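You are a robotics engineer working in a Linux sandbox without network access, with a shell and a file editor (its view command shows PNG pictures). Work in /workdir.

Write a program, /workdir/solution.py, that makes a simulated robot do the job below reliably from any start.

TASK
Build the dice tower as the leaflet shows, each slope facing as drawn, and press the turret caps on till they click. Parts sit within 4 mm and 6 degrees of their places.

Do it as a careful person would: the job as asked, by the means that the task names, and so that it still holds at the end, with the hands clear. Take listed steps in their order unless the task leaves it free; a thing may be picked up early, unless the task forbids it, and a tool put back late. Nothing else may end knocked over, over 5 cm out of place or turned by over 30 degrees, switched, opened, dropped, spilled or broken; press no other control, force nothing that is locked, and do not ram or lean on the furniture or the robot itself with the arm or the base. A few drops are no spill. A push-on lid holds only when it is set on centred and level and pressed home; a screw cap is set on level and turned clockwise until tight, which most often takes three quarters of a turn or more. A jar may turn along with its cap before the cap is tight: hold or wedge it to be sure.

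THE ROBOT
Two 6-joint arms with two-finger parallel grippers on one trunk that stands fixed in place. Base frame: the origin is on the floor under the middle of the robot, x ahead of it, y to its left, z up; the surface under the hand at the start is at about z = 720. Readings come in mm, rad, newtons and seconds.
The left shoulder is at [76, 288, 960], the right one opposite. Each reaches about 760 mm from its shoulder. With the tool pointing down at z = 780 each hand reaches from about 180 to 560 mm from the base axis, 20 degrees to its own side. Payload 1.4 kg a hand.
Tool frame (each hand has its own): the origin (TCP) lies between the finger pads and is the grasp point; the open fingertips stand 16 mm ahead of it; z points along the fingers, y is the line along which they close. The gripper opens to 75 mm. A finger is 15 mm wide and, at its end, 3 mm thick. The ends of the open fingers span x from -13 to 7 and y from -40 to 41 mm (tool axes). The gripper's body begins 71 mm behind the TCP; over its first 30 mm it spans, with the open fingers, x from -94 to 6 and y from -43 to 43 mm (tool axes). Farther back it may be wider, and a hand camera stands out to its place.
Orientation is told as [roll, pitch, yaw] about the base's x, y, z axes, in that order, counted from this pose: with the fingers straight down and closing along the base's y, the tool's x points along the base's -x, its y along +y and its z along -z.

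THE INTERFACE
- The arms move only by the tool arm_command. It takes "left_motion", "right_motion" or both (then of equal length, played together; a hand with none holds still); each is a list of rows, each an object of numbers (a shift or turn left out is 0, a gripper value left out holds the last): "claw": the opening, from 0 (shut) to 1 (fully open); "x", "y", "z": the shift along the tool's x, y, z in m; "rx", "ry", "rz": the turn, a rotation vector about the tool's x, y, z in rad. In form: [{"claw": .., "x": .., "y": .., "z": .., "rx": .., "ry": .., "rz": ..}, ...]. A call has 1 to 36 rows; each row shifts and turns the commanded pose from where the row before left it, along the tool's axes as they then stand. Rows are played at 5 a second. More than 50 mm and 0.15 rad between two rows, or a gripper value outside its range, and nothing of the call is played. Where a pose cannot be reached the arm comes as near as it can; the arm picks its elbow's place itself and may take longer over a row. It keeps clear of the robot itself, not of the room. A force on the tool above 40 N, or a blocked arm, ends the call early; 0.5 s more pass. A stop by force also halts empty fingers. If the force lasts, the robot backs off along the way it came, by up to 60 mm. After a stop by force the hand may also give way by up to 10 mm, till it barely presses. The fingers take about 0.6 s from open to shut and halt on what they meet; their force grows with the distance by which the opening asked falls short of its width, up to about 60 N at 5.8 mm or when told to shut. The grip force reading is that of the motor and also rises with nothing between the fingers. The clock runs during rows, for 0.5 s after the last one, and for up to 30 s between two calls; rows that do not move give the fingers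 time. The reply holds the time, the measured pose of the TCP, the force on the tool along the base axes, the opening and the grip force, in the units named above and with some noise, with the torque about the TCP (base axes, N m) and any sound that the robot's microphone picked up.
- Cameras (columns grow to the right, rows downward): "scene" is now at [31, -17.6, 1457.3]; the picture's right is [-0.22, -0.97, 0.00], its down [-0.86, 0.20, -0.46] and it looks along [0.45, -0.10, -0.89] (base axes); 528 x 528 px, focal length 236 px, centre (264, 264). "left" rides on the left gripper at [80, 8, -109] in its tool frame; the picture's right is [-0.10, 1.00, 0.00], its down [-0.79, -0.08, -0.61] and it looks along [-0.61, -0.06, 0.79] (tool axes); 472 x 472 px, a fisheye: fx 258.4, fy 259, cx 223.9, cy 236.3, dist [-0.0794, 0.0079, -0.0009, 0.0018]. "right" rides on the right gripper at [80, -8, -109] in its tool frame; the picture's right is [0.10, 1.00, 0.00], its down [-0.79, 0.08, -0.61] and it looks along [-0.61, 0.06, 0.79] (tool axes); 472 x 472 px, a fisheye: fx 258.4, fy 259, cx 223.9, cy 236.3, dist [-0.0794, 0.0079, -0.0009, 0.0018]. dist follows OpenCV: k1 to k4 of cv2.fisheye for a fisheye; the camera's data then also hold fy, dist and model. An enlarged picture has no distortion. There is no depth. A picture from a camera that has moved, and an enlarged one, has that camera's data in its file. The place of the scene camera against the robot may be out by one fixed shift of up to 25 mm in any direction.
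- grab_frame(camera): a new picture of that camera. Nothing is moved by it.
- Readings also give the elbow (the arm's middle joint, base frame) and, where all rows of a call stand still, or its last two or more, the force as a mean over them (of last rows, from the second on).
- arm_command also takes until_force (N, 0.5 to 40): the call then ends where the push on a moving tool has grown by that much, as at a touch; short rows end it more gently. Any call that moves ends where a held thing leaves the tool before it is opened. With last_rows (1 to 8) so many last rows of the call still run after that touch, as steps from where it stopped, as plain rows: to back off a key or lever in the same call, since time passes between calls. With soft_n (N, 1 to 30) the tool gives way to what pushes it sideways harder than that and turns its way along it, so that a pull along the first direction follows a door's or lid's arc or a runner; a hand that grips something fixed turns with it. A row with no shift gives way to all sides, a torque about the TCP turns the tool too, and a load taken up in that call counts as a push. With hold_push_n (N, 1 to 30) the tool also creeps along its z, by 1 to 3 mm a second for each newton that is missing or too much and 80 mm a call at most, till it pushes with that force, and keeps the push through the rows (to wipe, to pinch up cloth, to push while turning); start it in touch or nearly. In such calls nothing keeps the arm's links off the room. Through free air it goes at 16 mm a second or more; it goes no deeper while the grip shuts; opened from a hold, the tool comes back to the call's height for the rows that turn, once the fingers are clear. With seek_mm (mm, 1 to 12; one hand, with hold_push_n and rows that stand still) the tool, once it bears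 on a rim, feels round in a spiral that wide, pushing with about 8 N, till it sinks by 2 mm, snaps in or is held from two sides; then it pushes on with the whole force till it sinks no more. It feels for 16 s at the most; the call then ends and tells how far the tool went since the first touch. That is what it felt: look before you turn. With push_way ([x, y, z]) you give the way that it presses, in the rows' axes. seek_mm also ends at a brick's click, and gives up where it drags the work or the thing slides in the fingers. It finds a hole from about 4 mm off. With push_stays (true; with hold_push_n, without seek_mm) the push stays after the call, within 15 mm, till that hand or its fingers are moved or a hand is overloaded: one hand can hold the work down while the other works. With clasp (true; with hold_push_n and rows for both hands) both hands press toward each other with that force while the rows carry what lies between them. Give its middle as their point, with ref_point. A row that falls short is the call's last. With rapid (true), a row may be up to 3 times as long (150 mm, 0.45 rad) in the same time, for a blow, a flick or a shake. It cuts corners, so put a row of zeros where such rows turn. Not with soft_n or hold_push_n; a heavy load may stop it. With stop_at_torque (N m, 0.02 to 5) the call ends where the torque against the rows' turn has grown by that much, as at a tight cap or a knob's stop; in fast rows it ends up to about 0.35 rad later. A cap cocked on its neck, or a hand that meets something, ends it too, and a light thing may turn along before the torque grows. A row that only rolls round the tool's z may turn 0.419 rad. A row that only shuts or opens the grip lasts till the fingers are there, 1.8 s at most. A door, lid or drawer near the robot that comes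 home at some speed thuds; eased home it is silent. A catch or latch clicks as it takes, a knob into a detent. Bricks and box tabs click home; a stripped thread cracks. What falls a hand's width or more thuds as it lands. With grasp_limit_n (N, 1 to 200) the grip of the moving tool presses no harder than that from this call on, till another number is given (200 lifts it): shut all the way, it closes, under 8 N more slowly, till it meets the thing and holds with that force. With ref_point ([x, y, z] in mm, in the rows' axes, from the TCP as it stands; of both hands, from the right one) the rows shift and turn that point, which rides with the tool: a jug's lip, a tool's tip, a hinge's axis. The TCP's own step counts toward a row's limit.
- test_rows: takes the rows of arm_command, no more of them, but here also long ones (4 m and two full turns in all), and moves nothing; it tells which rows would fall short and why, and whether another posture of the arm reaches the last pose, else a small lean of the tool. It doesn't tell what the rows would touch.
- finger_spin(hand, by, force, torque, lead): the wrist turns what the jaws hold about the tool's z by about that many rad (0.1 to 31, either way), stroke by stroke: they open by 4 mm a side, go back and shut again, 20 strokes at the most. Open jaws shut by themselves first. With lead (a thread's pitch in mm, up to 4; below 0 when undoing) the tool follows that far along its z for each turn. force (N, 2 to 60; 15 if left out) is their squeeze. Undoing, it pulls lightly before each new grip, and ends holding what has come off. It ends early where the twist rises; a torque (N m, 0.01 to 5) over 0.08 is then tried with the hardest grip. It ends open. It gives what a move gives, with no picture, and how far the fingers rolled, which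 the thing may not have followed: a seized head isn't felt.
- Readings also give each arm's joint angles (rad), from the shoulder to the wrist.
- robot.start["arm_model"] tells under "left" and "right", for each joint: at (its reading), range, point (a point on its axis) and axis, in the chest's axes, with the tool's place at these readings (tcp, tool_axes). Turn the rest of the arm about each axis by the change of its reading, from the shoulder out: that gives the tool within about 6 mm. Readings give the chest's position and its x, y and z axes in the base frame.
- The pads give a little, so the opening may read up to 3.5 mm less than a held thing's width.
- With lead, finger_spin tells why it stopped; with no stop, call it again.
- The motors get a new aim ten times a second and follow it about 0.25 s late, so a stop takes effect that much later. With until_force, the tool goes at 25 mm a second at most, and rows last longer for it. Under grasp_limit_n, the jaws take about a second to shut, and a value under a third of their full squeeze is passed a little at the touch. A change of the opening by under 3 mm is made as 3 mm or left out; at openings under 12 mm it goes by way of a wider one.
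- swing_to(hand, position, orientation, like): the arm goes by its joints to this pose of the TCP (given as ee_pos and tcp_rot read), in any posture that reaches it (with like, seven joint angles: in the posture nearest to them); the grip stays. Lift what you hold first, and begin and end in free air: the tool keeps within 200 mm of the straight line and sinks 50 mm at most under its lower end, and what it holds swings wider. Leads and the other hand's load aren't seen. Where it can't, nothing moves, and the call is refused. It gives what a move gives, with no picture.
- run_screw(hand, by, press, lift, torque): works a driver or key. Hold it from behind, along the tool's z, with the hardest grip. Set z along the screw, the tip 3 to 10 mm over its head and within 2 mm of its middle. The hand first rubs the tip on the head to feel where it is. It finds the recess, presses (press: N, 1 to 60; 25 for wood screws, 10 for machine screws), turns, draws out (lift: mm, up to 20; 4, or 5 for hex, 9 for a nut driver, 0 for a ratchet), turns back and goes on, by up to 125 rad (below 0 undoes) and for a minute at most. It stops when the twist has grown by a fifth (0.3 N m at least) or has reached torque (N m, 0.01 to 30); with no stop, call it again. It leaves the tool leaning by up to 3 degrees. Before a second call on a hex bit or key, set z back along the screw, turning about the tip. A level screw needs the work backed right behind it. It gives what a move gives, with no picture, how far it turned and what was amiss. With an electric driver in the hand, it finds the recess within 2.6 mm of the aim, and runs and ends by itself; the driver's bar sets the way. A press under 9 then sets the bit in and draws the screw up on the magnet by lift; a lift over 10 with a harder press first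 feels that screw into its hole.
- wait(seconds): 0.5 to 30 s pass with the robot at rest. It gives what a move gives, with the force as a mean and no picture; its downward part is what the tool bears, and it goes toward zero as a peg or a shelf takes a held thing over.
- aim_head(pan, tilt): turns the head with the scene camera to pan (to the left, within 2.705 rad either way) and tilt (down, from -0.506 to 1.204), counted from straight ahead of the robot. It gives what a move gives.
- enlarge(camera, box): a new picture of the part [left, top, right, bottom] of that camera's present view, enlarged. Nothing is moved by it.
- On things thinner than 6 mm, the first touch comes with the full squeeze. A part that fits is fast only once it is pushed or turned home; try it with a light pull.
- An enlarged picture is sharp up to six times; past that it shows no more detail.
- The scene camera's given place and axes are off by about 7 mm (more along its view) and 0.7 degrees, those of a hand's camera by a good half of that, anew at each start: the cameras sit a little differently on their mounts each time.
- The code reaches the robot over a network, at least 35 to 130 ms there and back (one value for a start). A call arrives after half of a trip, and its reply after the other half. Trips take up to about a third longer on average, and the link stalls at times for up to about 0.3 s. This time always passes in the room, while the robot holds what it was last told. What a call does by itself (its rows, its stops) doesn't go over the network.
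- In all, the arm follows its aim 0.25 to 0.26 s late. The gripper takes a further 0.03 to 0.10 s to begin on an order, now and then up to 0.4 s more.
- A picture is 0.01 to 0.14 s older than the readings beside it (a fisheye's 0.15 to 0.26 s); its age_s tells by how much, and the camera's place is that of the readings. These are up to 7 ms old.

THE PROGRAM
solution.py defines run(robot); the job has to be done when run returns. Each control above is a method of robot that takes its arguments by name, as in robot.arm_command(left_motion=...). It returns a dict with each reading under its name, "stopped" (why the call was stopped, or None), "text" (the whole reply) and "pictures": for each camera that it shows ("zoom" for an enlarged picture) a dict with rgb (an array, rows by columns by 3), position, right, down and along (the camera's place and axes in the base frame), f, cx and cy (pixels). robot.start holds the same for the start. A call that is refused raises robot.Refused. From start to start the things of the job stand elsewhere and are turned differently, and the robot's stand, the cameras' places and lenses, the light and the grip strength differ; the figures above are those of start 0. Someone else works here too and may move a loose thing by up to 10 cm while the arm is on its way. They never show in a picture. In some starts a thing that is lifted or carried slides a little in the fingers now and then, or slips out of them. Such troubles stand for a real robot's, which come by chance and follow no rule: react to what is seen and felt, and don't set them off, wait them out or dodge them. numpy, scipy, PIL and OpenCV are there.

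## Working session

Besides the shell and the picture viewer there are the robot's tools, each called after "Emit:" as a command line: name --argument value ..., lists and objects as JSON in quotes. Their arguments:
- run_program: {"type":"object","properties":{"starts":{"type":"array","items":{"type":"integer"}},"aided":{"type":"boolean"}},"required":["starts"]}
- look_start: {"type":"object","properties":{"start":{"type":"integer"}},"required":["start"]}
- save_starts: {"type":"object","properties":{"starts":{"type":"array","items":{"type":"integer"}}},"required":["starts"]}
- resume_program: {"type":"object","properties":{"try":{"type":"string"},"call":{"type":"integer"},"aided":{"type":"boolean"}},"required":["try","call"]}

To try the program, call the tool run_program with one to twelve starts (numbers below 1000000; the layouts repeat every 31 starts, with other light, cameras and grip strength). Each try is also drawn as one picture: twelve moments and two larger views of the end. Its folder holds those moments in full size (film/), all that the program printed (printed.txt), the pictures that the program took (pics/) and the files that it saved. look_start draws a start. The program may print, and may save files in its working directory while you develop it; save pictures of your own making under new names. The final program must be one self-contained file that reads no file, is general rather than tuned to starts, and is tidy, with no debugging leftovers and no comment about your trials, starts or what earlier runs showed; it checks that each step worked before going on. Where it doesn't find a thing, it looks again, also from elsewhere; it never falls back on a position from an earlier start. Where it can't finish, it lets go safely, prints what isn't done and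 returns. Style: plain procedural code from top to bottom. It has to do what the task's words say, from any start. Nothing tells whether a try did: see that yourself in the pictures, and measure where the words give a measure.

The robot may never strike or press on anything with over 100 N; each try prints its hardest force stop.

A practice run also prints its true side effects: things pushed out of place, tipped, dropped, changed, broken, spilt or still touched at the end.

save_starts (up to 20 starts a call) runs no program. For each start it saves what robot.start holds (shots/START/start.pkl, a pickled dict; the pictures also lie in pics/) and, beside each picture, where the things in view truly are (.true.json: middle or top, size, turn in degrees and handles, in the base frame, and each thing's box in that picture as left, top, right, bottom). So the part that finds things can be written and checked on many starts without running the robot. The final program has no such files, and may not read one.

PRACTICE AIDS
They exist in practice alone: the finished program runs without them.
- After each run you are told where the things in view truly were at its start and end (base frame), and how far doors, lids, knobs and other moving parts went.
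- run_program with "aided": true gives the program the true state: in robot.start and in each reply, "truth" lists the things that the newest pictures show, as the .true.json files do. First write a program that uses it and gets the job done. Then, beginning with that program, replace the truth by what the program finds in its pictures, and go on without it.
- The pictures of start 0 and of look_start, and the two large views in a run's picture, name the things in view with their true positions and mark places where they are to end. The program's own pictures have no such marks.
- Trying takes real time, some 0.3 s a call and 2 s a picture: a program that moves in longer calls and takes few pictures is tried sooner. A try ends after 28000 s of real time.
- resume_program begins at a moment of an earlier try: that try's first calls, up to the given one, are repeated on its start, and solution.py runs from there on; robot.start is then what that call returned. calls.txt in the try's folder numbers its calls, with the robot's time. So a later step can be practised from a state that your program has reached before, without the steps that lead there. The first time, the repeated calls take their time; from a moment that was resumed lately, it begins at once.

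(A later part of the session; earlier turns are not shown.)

```bash
cd /workdir && wc -l src/*.py && ls runs | tail -20 && ls tools
```

```text
   96 src/0_head.py
  210 src/1_parts.py
  211 src/2_vision.py
  266 src/3_find.py
  208 src/4_arm.py
  137 src/5_room.py
  119 src/6_look.py
  152 src/7_plan.py
  139 src/8_track.py
  364 src/9_job.py
 1902 total
012_start5
012_start6
012_start7
012_start8
012_start9
013_start0
013_start5
014_start0
014_start1
014_start2
014_start5
015_start0
016_start0
016_start1
016_start2
016_start3
016_start4
016_start5
016_start8
016_start9
build.py
dry.py
ed.py
lg.py
m1.py
m2.py
m3.py
m4.py
m5.py
m6.py
meas.py
mont.py
rp.py
sol.py
tail.py
top.py
topv.py
```

```bash
cd /workdir && cat src/0_head.py src/1_parts.py
```

```text
"""Builds the dice tower of the leaflet.

Every part is found by fitting its edge model to the pictures. The base is set down where both
arms reach it well. Each part is then taken, lined up over its place under the eyes of both hand
cameras, lowered and checked. Lengths are in mm, angles in rad, and poses are 4 x 4 matrices.
"""
from itertools import product

import cv2
import numpy as np
from scipy.optimize import least_squares
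from scipy.spatial import ConvexHull
from scipy.spatial.transform import Rotation

TABLE = 720.0
BOARD = 8.0
X, Y, Z = 0, 1, 2
UP = np.array([0.0, 0.0, 1.0])
SIGNS = (-1, 1)


class Record:
    """A plain set of named values."""

    def __init__(self, **values):
        self.__dict__.update(values)


class Trouble(Exception):
    """A step did not work as it should."""


class Replan(Exception):
    """A part lies otherwise than the plan assumed."""


world = Record()


# ---------------------------------------------------------------- poses

def shift(x=0.0, y=0.0, z=0.0):
    T = np.eye(4)
    T[:3, 3] = x, y, z
    return T


def turn(axis, angle):
    """A turn about one axis; an array of angles gives an array of poses."""
    T = np.tile(np.eye(4), np.shape(angle) + (1, 1))
    i, j = (axis + 1) % 3, (axis + 2) % 3
    T[..., i, i] = T[..., j, j] = np.cos(angle)
    T[..., j, i] = np.sin(angle)
    T[..., i, j] = -np.sin(angle)
    return T


def inverse(T):
    out = T.copy()
    out[..., :3, :3] = np.swapaxes(T[..., :3, :3], -1, -2)
    out[..., :3, 3] = -np.einsum("...ij,...j->...i", out[..., :3, :3], T[..., :3, 3])
    return out


def moved(T, points):
    points = np.asarray(points, float)
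    if points.ndim == 1:
        return T[..., :3, :3] @ points + T[..., :3, 3]
    return points @ np.swapaxes(T[..., :3, :3], -1, -2) + T[..., None, :3, 3]


def from_step(step):
    """The pose of six numbers: a shift and a rotation vector."""
    T = shift(*step[:3])
    T[:3, :3] = Rotation.from_rotvec(step[3:]).as_matrix()
    return T


def to_step(T):
    return np.r_[T[:3, 3], Rotation.from_matrix(T[:3, :3]).as_rotvec()]


def length(v):
    return np.linalg.norm(v, axis=-1)


def unit(v):
    return v / (length(v)[..., None] + 1e-12)


def heading(T):
    return np.arctan2(T[1, 0], T[0, 0])


def spins(count, axis=Z):
    return turn(axis, np.arange(count) * 2 * np.pi / count)


# ---------------------------------------------------------------- models of the parts

def solid(points, paint=None):
    """A convex piece: its planes, its edges with the normals on both sides, and spots on its faces."""
    points = np.array(points, float)
    hull = ConvexHull(points)
    normals = hull.equations[:, :3]
    lines = [(points[corners[k - 1]], points[corners[k - 2]], normals[i], normals[j])
             for i, (corners, near) in enumerate(zip(hull.simplices, hull.neighbors))
             for k, j in enumerate(near) if j > i and normals[i] @ normals[j] < 0.9999]
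    planes = hull.equations[np.unique(hull.equations.round(4) + 0.0, axis=0, return_index=True)[1]]
    corners = points[hull.simplices]
    areas = length(np.cross(corners[:, 1] - corners[:, 0], corners[:, 2] - corners[:, 0]))
    dice = np.random.default_rng(0)
    faces = dice.choice(len(areas), min(int(hull.area / 16) + 1, 12000), p=areas / areas.sum())
    spots = np.einsum("ni,nij->nj", dice.dirichlet((1, 1, 1), len(faces)), corners[faces])
    return Record(planes=planes, points=points, lines=lines, spots=spots, normals=normals[faces], paint=paint,
                  volume=hull.volume)


def block(xs, ys, zs, paint=None):
    return solid(list(product(xs, ys, zs)), paint)


def prism(profile, ys, paint):
    return solid([(x, y, z) for x, z in profile for y in ys], paint)


def rod(x, y, profile, paint=None):
    return solid([(x + r * np.cos(a), y + r * np.sin(a), z)
                  for r, z in profile for a in np.arange(24) * np.pi / 12], paint)


def outline(points, side=1):
    """The rim of a hole or patch in a level face that looks up (side 1) or down (-1)."""
    points = np.array(points, float)
    return Record(planes=None, lines=[(a, b, side * UP, side * UP) for a, b in zip(points, np.roll(points, -1, 0))])


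def square(x, y, z, half, side=1):
    return outline([(x + a * half, y + b * half, z) for a, b in ((-1, -1), (1, -1), (1, 1), (-1, 1))], side)


def circle(x, y, z, radius, side=1):
    return outline([(x + radius * np.cos(a), y + radius * np.sin(a), z) for a in np.arange(16) * np.pi / 8], side)


def inside(solids, points):
    hit = np.zeros(len(points), bool)
    for piece in solids:
        hit |= (points @ piece.planes[:, :3].T + piece.planes[:, 3]).max(1) < 0
    return hit


def model(pieces, spacing=2.0):
    """Joins pieces: points along the edges that show, spots on the outer faces, and boxes to keep clear of."""
    solids = [piece for piece in pieces if piece.planes is not None]
    rows = []
    for piece in pieces:
        for a, b, left, right in piece.lines:
            count = max(1, round(length(b - a) / spacing))
            rows += [np.r_[a + (b - a) * (k + 0.5) / count, unit(b - a), left, right] for k in range(count)]
    edges, along, left, right = np.split(np.array(rows), 4, axis=1)
    bend = (left * right).sum(1)
    filled = sum(inside(solids, edges + 0.1 * (i * left + j * right)) for i, j in ((1, 1), (1, -1), (-1, 1)))
    keep = (bend > 0.9999) | (filled % 2 == 0) | (bend > 0.3) & ~inside(solids, edges + 0.1 * (left + right))
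    spots = np.vstack([piece.spots for piece in solids])
    normals = np.vstack([piece.normals for piece in solids])
    paints = np.concatenate([[piece.paint] * len(piece.spots) for piece in solids])
    outer = np.random.default_rng(0).permutation(np.flatnonzero(~inside(solids, spots + 0.1 * normals)))
    corners, volumes = np.vstack([piece.points for piece in solids]), [piece.volume for piece in solids]
    return Record(solids=solids, edges=edges[keep], along=along[keep], left=left[keep], right=right[keep],
                  smooth=((bend > 0.8) & (bend < 0.9999))[keep],
                  spots=spots[outer], normals=normals[outer], paints=paints[outer],
                  corners=corners, middle=(corners.min(0) + corners.max(0)) / 2,
                  radius=length(np.ptp(corners, axis=0)) / 2, volume=sum(volumes),
                  balance=np.average([piece.points.mean(0) for piece in solids], 0, volumes),
                  boxes=np.array([(piece.points.min(0), piece.points.max(0)) for piece in solids]))


def base_pieces():
    pieces = [block((-62, 62), (-62, 62), (3, 23), "brown"), block((62, 170), (-52, 52), (3, 9.4), "felt"),
              block((170, 186), (-52, 52), (3, 9), "brown"), block((-50, 174), (-50, 50), (0, 3), "brown")]
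    pieces[-1].lines = []
    for s in SIGNS:
        pieces += [block((62, 170.7), (s * 52, s * 62), (3, 29.8), "brown"),
                   block((170.7, 178), (s * 57.5, s * 62), (3, 29.8), "brown"),
                   block((178, 186), (s * 52, s * 62), (3, 29.8), "brown"),
                   rod(0, s * 23.5, [(3, 23), (3, 143), (1.5, 145)], "dowel"),
                   square(45, s * 45, 23, 9.3), square(-45, s * 45, 23, 9.3)]
    return pieces


def slope_model(paint, profile):
    pieces = [prism(profile, (-18, 18), "pale")]
    for s in SIGNS:
        pieces += [block((-33, 33), (s * 18, s * 29), (0, 44), paint),
                   circle(0, s * 23.5, 44, 3.65), circle(0, s * 23.5, 0, 3.65, -1)]
    return model(pieces)


def post_model():
    pieces = [block((-9, 9), (-9, 9), (0, 14), "wood"), block((-4.5, 4.5), (-4.5, 4.5), (14, 147), "wood"),
              rod(0, 0, [(4, 147), (4, 167), (3, 171)], "wood")]
    for a, b in product(SIGNS, SIGNS):
        pieces.append(solid([(a * x, b * y, z) for z, groove in ((14, 2.55), (144, 2.55), (147, 3.55))
                             for x in (groove, 9) for y in (groove, 9)], "wood"))
    return model(pieces)


def plate_model(paint, half, thick, height, foot=(3, 6), head=(3, 6), notch=(0, 0)):
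    """An upright plate with cut corners and perhaps a notch in its lower edge."""
    side = [(half - foot[0], 0), (half, foot[1]), (half, height - head[1]), (half - head[0], height)]
    ys = (-thick / 2, thick / 2)
    if not notch[0]:
        return model([prism([(s * x, z) for s in SIGNS for x, z in side], ys, paint)])
    legs = [prism([(s * x, z) for x, z in side + [(notch[0], height), (notch[0], 0)]], ys, paint) for s in SIGNS]
    return model(legs + [block((-notch[0], notch[0]), ys, (notch[1], height), paint)])


def crown_model():
    pieces = [square(a * 45, b * 45, z, 4.8, side) for a, b in product(SIGNS, SIGNS) for z, side in ((10, 1), (0, -1))]
    for s in SIGNS:
        pieces += [block((-58, 58), (s * 30, s * 58), (0, 10), "grey"), block((s * 30, s * 58), (-30, 30), (0, 10), "grey"),
                   block((-16, 16), (s * 46, s * 58), (10, 26), "grey"), block((s * 46, s * 58), (-16, 16), (10, 26), "grey")]
    return model(pieces)


def cap_model():
    return model([rod(0, 0, [(11, 0), (11, 13), (1.3, 30.5)], "blue"), circle(0, 0, 0, 4.1, -1)], 1.5)


def rack_model(stock):
    pieces = [block((-40, 240), (-120, 120), (0, BOARD), "board"), block((-20, 20), (-102.5, 102.5), (BOARD, 22), "board")]
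    return model(pieces + [solid(moved(pose, piece.points), piece.paint)
                           for kind, pose in stock for piece in KINDS[kind].model.solids], 5.0)


def finger_model(side):
    """In the tool's frame, with the fingers shut. Only the edges of its tapered end are looked for."""
    sections = [(16, -5.3, 0, 2.8), (4, -16.6, 0, 5), (-8, -27.4, 0.7, 7), (-22, -39.8, 1.5, 12.1),
                (-38, -55.3, 2.7, 19.4), (-52, -72, 3.5, 26), (-71, -94, 3.5, 24)]
    rings = [[(x, side * y, z) for x in (back, 5.6) for y in (inner, outer)] for z, back, inner, outer in sections]
    pieces = [solid(a + b) for a, b in zip(rings, rings[1:])]
    for piece in pieces[4:]:
        piece.lines = []
    return model(pieces)


def hand_model():
    return model([block((-94, 6), (-45, 45), (-101, -71)), block((-78, -10), (-34, 34), (-200, -101)),
                  block((-10, 82), (-16, 16), (-150, -125)), block((82, 108), (-24, 24), (-142, -111))], 50)


def kind_of(shape, paint=None, folds=1, rests=(), lookalikes=(), rise=55):
    """folds: how many turns about its z look the same; rests: how it may lie other than upright; lookalikes: turns
    about its middle that leave its outline much the same; rise: how far the hand has to go up to be clear of it."""
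    about = shift(*shape.middle)
    return Record(model=shape, paint=paint, folds=folds, rests=[np.eye(4), *rests], rise=rise,
                  lookalikes=[about @ flip @ inverse(about) for flip in lookalikes])


OVER, BACKWARD, FLAT, PRONE = turn(X, np.pi), turn(Z, np.pi), turn(X, np.pi / 2), turn(Y, np.pi / 2)
TUMBLED, FLIPS = [OVER, FLAT, inverse(FLAT), PRONE, inverse(PRONE)], [BACKWARD, OVER, BACKWARD @ OVER]
KINDS = dict(
    base=kind_of(model(base_pieces(), 3.0), "brown"),
    ramp=kind_of(slope_model("green", [(-33, 0), (-33, 36), (33, 1), (33, 0)]), "green", 1, TUMBLED, FLIPS),
    chute=kind_of(slope_model("orange", [(-33, 43.5), (8, 20), (5.5, 15.7), (-33, 37.8)]), "orange", 1, TUMBLED, FLIPS),
    post=kind_of(post_model(), "wood", 4, [PRONE], [OVER], 85),
    wall=kind_of(plate_model("brick", 40, 4, 133), "brick", 2, [FLAT]),
    window=kind_of(plate_model("glass", 40, 4, 133), "glass", 2, [FLAT]),
    gate=kind_of(plate_model("red", 40, 4, 133, notch=(24, 36)), "red", 2, [FLAT], [OVER]),
    crown=kind_of(crown_model(), "grey", 4, [OVER]),
    cap=kind_of(cap_model(), "blue", 12, [PRONE, turn(Y, 2.08)]),
    fence=kind_of(plate_model("yellow", 56.5, 6, 34, (3, 4), (3, 4)), "yellow", 2, [FLAT]))

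PANELS = ("wall", "window", "gate")
STOCK = ([("post", shift(0, y, BOARD)) for y in (82.5, 27.5, -27.5, -82.5)]
         + [("wall", shift(180, y, BOARD)) for y in (82.5, 27.5, -27.5, -82.5)]
         + [("fence", shift(65, 42.5, BOARD) @ turn(Z, np.pi / 2))])
KINDS.update(rack=kind_of(rack_model([]), "board"), full_rack=kind_of(rack_model(STOCK), "board"),
             leaflet=kind_of(model([block((0, 160), (-200, 200), (0, 250))], 50)),
             mast=kind_of(model([block((-60, 70), (-50, 50), (0, 800))], 50)),
             clutter=kind_of(model([block((180, 900), (-700, 700), (0, 160))], 200)),
             hand=kind_of(hand_model()), finger_a=kind_of(finger_model(-1)), finger_b=kind_of(finger_model(1)),
             limb=kind_of(model([block((-45, 45), (-45, 45), (-30, 280))], 50)))


def step_of(kind, seat, entries, span, within, guides=(), aside=(0, 0), lean=1.0):
    """seat: the part's pose on the base; entries: the heights over it at which it meets what guides it; span: half
    the width of that fit; within: how exactly it has to meet; guides: the corners whose posts it fits on or between."""
    return Record(kind=kind, seat=seat, entries=entries, span=span, within=within, guides=guides, aside=aside, lean=lean)


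# The leaflet's steps. The base's x runs from the tower to the tray, and an unturned slope falls along it.
CORNERS = ((45, 45), (-45, 45), (45, -45), (-45, -45))
CROSSWISE = turn(Z, np.pi / 2)
STEPS = [step_of("ramp", shift(0, 0, 23), [122], 24, 0.7),
         step_of("chute", shift(0, 0, 67) @ BACKWARD, [78], 24, 0.7),
         step_of("chute", shift(0, 0, 111), [34], 24, 0.7),
         *[step_of("post", shift(x, y, 8), [15], 12, 0.35, aside=(x / 2, y / 2)) for x, y in CORNERS],
         step_of("wall", shift(0, 45, 23), [156, 132], 40, 0.6, CORNERS[:2]),
         step_of("wall", shift(-45, 0, 23) @ CROSSWISE, [156, 132], 40, 0.6, CORNERS[1::2]),
         step_of("window", shift(0, -45, 23), [156, 132], 40, 0.6, CORNERS[2:]),
         step_of("gate", shift(45, 0, 23) @ CROSSWISE, [156, 132], 40, 0.6, CORNERS[::2]),
         step_of("crown", shift(0, 0, 155), [24], 64, 0.5, CORNERS),
         *[step_of("cap", shift(x, y, 165), [14], 0, 0.4, [(x, y)], lean=0.3) for x, y in CORNERS],
         step_of("fence", shift(174.3, 0, 9) @ CROSSWISE, [21], 55, 0.5)]
```

```bash
cd /workdir && cat src/9_job.py
```

```text
# ---------------------------------------------------------------- taking and setting down

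def lifted(pose, height):
    return shift(0, 0, height) @ pose


def even_weights(upright=1.0, span=25.0):
    """How much an error counts along and about the room's axes."""
    return np.diag([1, 1, upright, 25, 25, span])


def look_at_part(arm, part, mm, degrees, good=0.55, trust=1.0):
    view = hand_view(arm, moved(part.pose, KINDS[part.kind].model.corners), 6 + 3 * np.max(mm))
    return find_again(view, part, mm, degrees, good, trust)


def check_grip(arm):
    """Sees how the part lies in the fingers. Raises Trouble if it is gone."""
    part = arm.held
    if not look_at_part(arm, part, 2, 2.5, 0.45):
        raise Trouble(f"the {part.kind} is not in the fingers as it was")
    arm.grip = inverse(hand_pose(arm)) @ part.pose


def sight_for_taking(arm, part, planned, *doubts):
    if not look_at_part(arm, part, *doubts):
        raise Trouble(f"the {part.kind} is not where it was")
    if max(gap_between(part.kind, planned, part.pose)) > 16:
        raise Replan


def take(arm, part, grasp, tool):
    """Takes a part with the tool at the given pose, and lifts it free. The hand pauses where the room gets narrow."""
    planned, held_at = part.pose, inverse(part.pose) @ tool
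    narrow, wide = openings(grasp.width)
    others = [thing for thing in obstacles(arm) if thing is not part]
    room = [room_at(arm, part.kind, grasp, tool, part.rise, gap, others) for gap in (narrow, wide)]
    set_fingers(arm, wide if room[1] > min(4, room[0] - 0.5) else narrow)
    travel(arm, joints_for(arm, lifted(tool, part.rise)))
    sight_for_taking(arm, part, planned, (4, 4, 3), 1 if part.racked else 3, 0.55, 0.035)
    line_up(arm, lifted(part.pose @ held_at, part.rise), (0, 0, PAD), even_weights(0.3), 2.5)
    heights = np.arange(0, part.rise, 3)
    joints = joints_for(arm, np.array([lifted(part.pose @ held_at, height) for height in heights]))
    tight = heights[clearance(arm, joints, arm.gap, obstacles(arm), floor=False) < 6.5]
    for height, pace in [(tight.max() + 3, 14), (0, 6)] if len(tight) else [(0, 10)]:
        glide(arm, lifted(part.pose @ held_at, height or 1.5), pace, free=height > 0)
        sight_for_taking(arm, part, planned, 1.5, 0.7 if part.racked else 1.5)
        line_up(arm, lifted(part.pose @ held_at, height), (0, 0, PAD), even_weights(0.4 if height else 0.8), 1.1)
    set_fingers(arm, 0)
    if not max(grasp.width - 4, 0.4) < arm.gap < grasp.width + 3:
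        raise Trouble(f"the fingers have missed the {part.kind}")
    arm.held, arm.grip = part, inverse(held_at)
    glide(arm, lifted(hand_pose(arm), part.rise), 10, free=False)
    part.rise, part.racked = KINDS[part.kind].rise, False
    check_grip(arm)


def let_go(arm, rise):
    """Takes all strain off the arm, opens the fingers and draws them up."""
    arm.held = None
    follow(arm, [joints_now(arm)], free=False)
    set_fingers(arm, openings(arm.gap + 1.5)[0])
    glide(arm, lifted(hand_pose(arm), rise), free=False)


def same_turn(kind, pose, like):
    """The pose of a part, turned in the way that looks the same and comes nearest to another pose."""
    turned = pose @ spins(KINDS[kind].folds)
    return untwisted(kind, turned[np.einsum("nij,ij->n", turned[:, :3, :3], like[:3, :3]).argmax()], like)


def set_down(arm, place, tool):
    part = arm.held
    travel(arm, joints_for(arm, lifted(tool, place.rise)))
    check_grip(arm)
    goal = same_turn(part.kind, place.pose, part.pose) @ inverse(arm.grip)
    glide(arm, lifted(goal, 9))
    line_up(arm, lifted(goal, 7), arm.grip[:3, 3], np.diag([0.3, 0.3, 0.5, 50, 50, 20]), 1.3)
    glide(arm, lifted(goal, -5), 4, free=False)
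    let_go(arm, place.rise)
    if not look_at_part(arm, part, (3, 3, 2), 3):
        raise Trouble(f"the {part.kind} does not stand as it was set down")


# ---------------------------------------------------------------- building a part in

def post_watch(arm, step):
    """Brings the other hand to where its camera sees best how the held part meets its seat."""
    watcher, part = other(arm), arm.held
    seat = same_turn(part.kind, the_base().pose @ step.seat, part.pose)
    hovering = new_thing(part.kind, lifted(seat, step.entries[-1] + 4))
    postures = joints_for(arm, np.array([pose @ inverse(arm.grip) for pose in (hovering.pose, seat)]))
    point, edges = hovering.pose[:3, 3], KINDS[part.kind].model.edges
    lower = edges[edges[:, 2] < 30]
    marks = moved(hovering.pose, lower[::len(lower) // 30 + 1])
    marks = np.vstack([marks, marks[::2] * (1, 1, 0) + (point[2] - 3) * UP])
    working = [thing for joints in postures if leeway(arm, joints) > -0.1 for thing in arm_things(arm, joints)]
    options, eyes = viewpoints(watcher, point, 190, 380, obstacles(watcher) + working, 50)
    if len(options):
        screens = [thing for thing in world.things if thing is not part and thing.kind not in UNSEEN] + working[:5]
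        own = unit((tool_pose(arm, postures[0]) @ arm.mount)[:3, 3] - point)
        worth = (share_in_sight(eyes, marks, screens) + 0.5 * length(np.cross(unit(eyes - point), own))
                 - length(eyes - point) / 900 - span(options, joints_now(watcher)) / 6000)
        travel(watcher, options[worth.argmax()])


def look_at_work(arm, part, point):
    """Fits a part and the tower together, in the pictures of all three cameras. Tells how well the part fits."""
    base, parts, radius = the_base(), built_in(), max(KINDS[part.kind].model.radius + 15, 80)
    views = [hand_view(arm, point, radius), hand_view(other(arm), point, radius, 2.5, 0.5), head_view(point, 130, 2.5, 0.3)]
    stand = hinge(base.pose, point, 2.0, 0.5)
    tower = [body(KINDS["base"].model, stand)] + [
        body(KINDS[thing.kind].model, stand + hinge(thing.seat, thing.seat[:3, 3], 0.3, 0.4)) for thing in parts]
    work = body(KINDS[part.kind].model, hinge(part.pose, middle_of(part), 2.0, 2.0))
    screens = screens_besides(base, part, *parts)
    for view, loose in zip(views, (stand[0], views[1].chain[0], views[2].chain[0])):
        search([view], tower, loose, screens + [work], 2000)
    search(views, [work], work.chain[0], screens + tower)
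    fit(views, tower + [work], screens, (4, 3, 2, 2))
    if np.average([item.agree for item in tower], weights=[item.count + 1 for item in tower]) < 0.45:
        raise Trouble("the tower is not where it was")
    for thing, fitted in zip(parts, tower[1:]):
        thing.seat = chained(fitted.chain[2:])
    set_pose(base, chained(stand))
    part.pose = untwisted(part.kind, chained(work.chain), part.pose)
    return work.agree


def entry_pose(step, part, height):
    """The pose for a part at a height over its seat, allowing for how the posts that guide it lean."""
    nominal = np.array([(x, y, 167.0) for x, y in step.guides])
    lean = np.eye(4)
    if len(nominal):
        tops = np.array([moved(post.seat, (0, 0, 159)) for post in all_of("post")])
        tops = tops[length(tops - nominal[:, None]).argmin(1)]
        a, b = ((points - points.mean(0)) @ (1, 1j, 0) for points in (nominal, tops))
        lean = shift(*tops.mean(0)[:2]) @ turn(Z, np.angle(np.vdot(a, b) + 1)) @ shift(*-nominal.mean(0)[:2])
    return same_turn(part.kind, the_base().pose @ lean @ lifted(step.seat, height), part.pose)


def height_over(step, part):
    return moved(inverse(the_base().pose), part.pose[:3, 3])[2] - step.seat[2, 3]


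def hover_at(arm, step, entry):
    """Lines the held part up just over an entry, such that turning the shoulder alone leads it in."""
    part = arm.held
    for _ in range(4):
        if look_at_work(arm, part, entry_pose(step, part, entry)[:3, 3]) < 0.45:
            raise Trouble(f"the {part.kind} is not in the fingers as it was")
        arm.grip = inverse(hand_pose(arm)) @ part.pose
        joints, foot = joints_for(arm, entry_pose(step, part, entry) @ inverse(arm.grip)), arm.grip[:3, 3]
        if leeway(arm, joints) < -0.01:
            raise Trouble(f"the {arm.name} arm cannot hold the {part.kind} over its place")
        sink = jacobian(arm, joints, foot)[:3, 1]
        goal = tool_pose(arm, joints + np.eye(6)[1] * 3.5 / sink[2])
        weights = even_weights(0.25, max(step.span, 4))
        weights[:2, 2] = -sink[:2] / sink[2]
        far = length(moved(goal, foot) - part.pose[:3, 3])
        if far > 12:
            glide(arm, lifted(goal, 2), 10)
        error = line_up(arm, goal, foot, weights, step.within)
        if far < 4 and error < 2 * step.within:
            break
    return sink[2]


def push_on(arm, force, point):
    """Pushes with a force from where the tool is."""
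    return follow(arm, [joints_now(arm)], beyond=strain(arm, joints_now(arm), np.array(force, float), point), free=False)


def lower_to(arm, step, height):
    """Slides the held part down to a height over its seat, and eases it on where it sticks. Tells if it got there."""
    part, stalls = arm.held, 0
    while stalls < 3:
        before = height_over(step, part)
        if before < height + (1.5 if height == 0 else 3):
            return True
        next_height = max(before - 30, height - (3 if height == 0 else 0))
        glide(arm, entry_pose(step, part, next_height) @ inverse(arm.grip), 7, free=False)
        if before - height_over(step, part) < max(0.3 * (before - next_height), 1):
            stalls += 1
            for angle in np.arange(4) * np.pi / 2 + stalls * np.pi / 4:
                push_on(arm, (1.8 * np.cos(angle), 1.8 * np.sin(angle), -4 - 2 * stalls), arm.grip[:3, 3])
                if before - height_over(step, part) > 4:
                    break
    return False


def press_cap(arm, step):
    """Presses harder and harder till the cap clicks."""
    for force in (6, 11, 16, 21, 26, 31):
        if "click" in push_on(arm, (0, 0, -force), arm.grip[:3, 3])["text"]:
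            return True
    return height_over(step, arm.held) < 0.7


def slide_in(arm, step):
    """Leads the held part through its entries and down to its seat. Tells if it got there."""
    for entry, then in zip(step.entries, [height + 8 for height in step.entries[1:]] + [0]):
        sink = hover_at(arm, step, entry)
        depth = height_over(step, arm.held) - entry + 5
        follow(arm, joints_now(arm) - np.outer(eased(3), np.eye(6)[1]) * depth / sink, free=False)
        if step.kind == "cap":
            return lower_to(arm, step, 4) and press_cap(arm, step)
        if not lower_to(arm, step, then):
            return False
    push_on(arm, (0, 0, -6), arm.grip[:3, 3])
    return True


def build_in(arm, place, tool):
    part, step = arm.held, place.step
    travel(arm, joints_for(arm, shift(*place.aside, place.rise) @ tool))
    check_grip(arm)
    post_watch(arm, step)
    for _ in range(3):
        if slide_in(arm, step):
            break
        glide(arm, lifted(hand_pose(arm), step.entries[0] + 14 - height_over(step, part)), 8, free=False)
    else:
        raise Trouble(f"the {part.kind} does not go into its place")
    part.rise = place.rise
    let_go(arm, min(place.rise, 153 - step.seat[2, 3] if step.kind in ("ramp", "chute") else 70) + 10)
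    quality = look_at_work(arm, part, middle_of(part))
    seat = inverse(the_base().pose) @ part.pose
    apart, turned = gap_between(part.kind, step.seat, seat)
    if quality < 0.4 or apart > 3 or turned > 4:
        raise Trouble(f"the {part.kind} does not sit right")
    part.seat = seat


# ---------------------------------------------------------------- the job

def hop(part, goals):
    """Moves a part one hop toward one of the goals; tells whether it is there."""
    if not part.racked and all(arm.held is not part for arm in world.arms):
        set_pose(part, settled(part.kind, part.pose))
    stages = free_places(part, 40, 25 if part.kind == "base" else 40) if part.kind in STANDING else []
    if part.kind == "cap":
        stages += free_places(part, 30, 50, PRONE)
    arm, grasp, start, place, end = plan_hop(part, goals, stages)
    try:
        park(other(arm))
        if arm.held is None:
            take(arm, part, grasp, start)
        (build_in if place.step else set_down)(arm, place, end)
    except Trouble:
        part.failures.append(arm.name)
        raise
    return place in goals


def back_off(arm):
    """After trouble: keeps a part that is truly held, else opens the fingers, and rises clear of things."""
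    if arm.held is not None and not look_at_part(arm, arm.held, 4, 5, 0.45):
        arm.held = None
    if arm.held is not None:
        arm.grip = inverse(hand_pose(arm)) @ arm.held.pose
    elif arm.gap < OPEN - 10:
        set_fingers(arm, openings(arm.gap)[0])
    for _ in range(8):
        higher = joints_for(arm, lifted(hand_pose(arm), 25))
        if leeway(arm, higher) < 0 or clearance(arm, joints_now(arm)[None], arm.gap, obstacles(arm), arm.held)[0] > 18:
            break
        glide(arm, lifted(hand_pose(arm), 25), free=False)


def persist(action, *arguments):
    """Repeats an action till it says that it is done, and takes stock anew after each trouble."""
    troubles, upset = 0, False
    for _ in range(20):
        try:
            if upset:
                for arm in world.arms:
                    back_off(arm)
                survey()
                upset = False
            if action(*arguments):
                return
        except Replan:
            continue
        except Trouble as trouble:
            troubles, upset = troubles + 1, True
            print(trouble)
            if troubles > 6:
                raise
    raise Trouble("no progress")


def building_sites():
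    """Places for the base where both arms reach every seat, with what stands in the way of each."""
    sites = np.array([shift(x, y) @ turn(Z, yaw) for x, y, yaw in product(
        (340, 360, 380, 400, 420), range(-170, 20, 20), (-0.35, -0.22, -0.08))])
    found = []
    for pose in set_on_table("base", sites):
        there = [new_thing("base", pose)]
        in_the_way = [part for part in loose_parts()
                      if distances(moved(part.pose, KINDS[part.kind].model.corners), there, 99).min() < 45]
        awkward = length((pose[:2, 3] - (380, -75)) / 70) + abs(heading(pose) + 0.22) * 3
        found.append((len(in_the_way) + awkward, pose, in_the_way))
    if not found:
        raise Trouble("there is no level place to build on")
    return min(found, key=lambda item: item[0])[1:]


def ready_base():
    """One step toward having the base on the building site; tells whether it is there."""
    base = the_base()
    world.site, in_the_way = building_sites()
    part = next((arm.held for arm in world.arms if arm.held), None) or (in_the_way + [base])[0]
    if part is not base:
        handy = [place for place in free_places(part, 200, 45) if min(
            length(place.pose[:2, 3] - arm.root[:2, 3]) for arm in world.arms) < 400]
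        hop(part, handy[:30])
        return False
    apart, turned = gap_between("base", base.pose, world.site)
    if apart < 20 and turned < 7 and all(arm.held is None for arm in world.arms):
        return True
    hop(base, [place_at(world.site, KINDS["base"].rise)])
    return False


def do_step(step):
    """One hop toward having a step done; tells whether it is."""
    parts = [thing for thing in all_of(step.kind) if thing.seat is None]
    if not parts:
        look_around()
        raise Trouble(f"a {step.kind} is missing")
    seat = seat_place(step, the_base().pose)
    part = min(parts, key=lambda thing: (all(arm.held is not thing for arm in world.arms), thing.rise == KINDS[step.kind].rise,
                                         len(thing.failures) // 2, length(middle_of(thing) - seat.pose[:3, 3])))
    return hop(part, [seat])


def set_up(robot):
    world.robot, world.lenses, world.dice = robot, robot.start["pictures"], np.random.default_rng(0)
    world.arms = [new_arm("left", 1), new_arm("right", -1)]
    world.things, world.boards = [new_thing("mast", shift(0, 0, TABLE))], []
    world.grasps = {kind: grasps_of(kind) for kind in HOLDS}
    note(robot.start)
    for arm in world.arms:
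        arm.mount = inverse(hand_pose(arm)) @ camera_pose(world.lenses[arm.name])
    for arm in world.arms:
        aim_afresh(arm)
        park(arm)


def run(robot):
    to_do = list(STEPS)
    try:
        set_up(robot)
        first_survey()
        persist(ready_base)
        while to_do:
            persist(do_step, to_do[0])
            to_do.pop(0)
        for arm in world.arms:
            park(arm)
    except Trouble as trouble:
        print(f"Stopped: {trouble}. Not built in: {', '.join(step.kind for step in to_do)}.")
```

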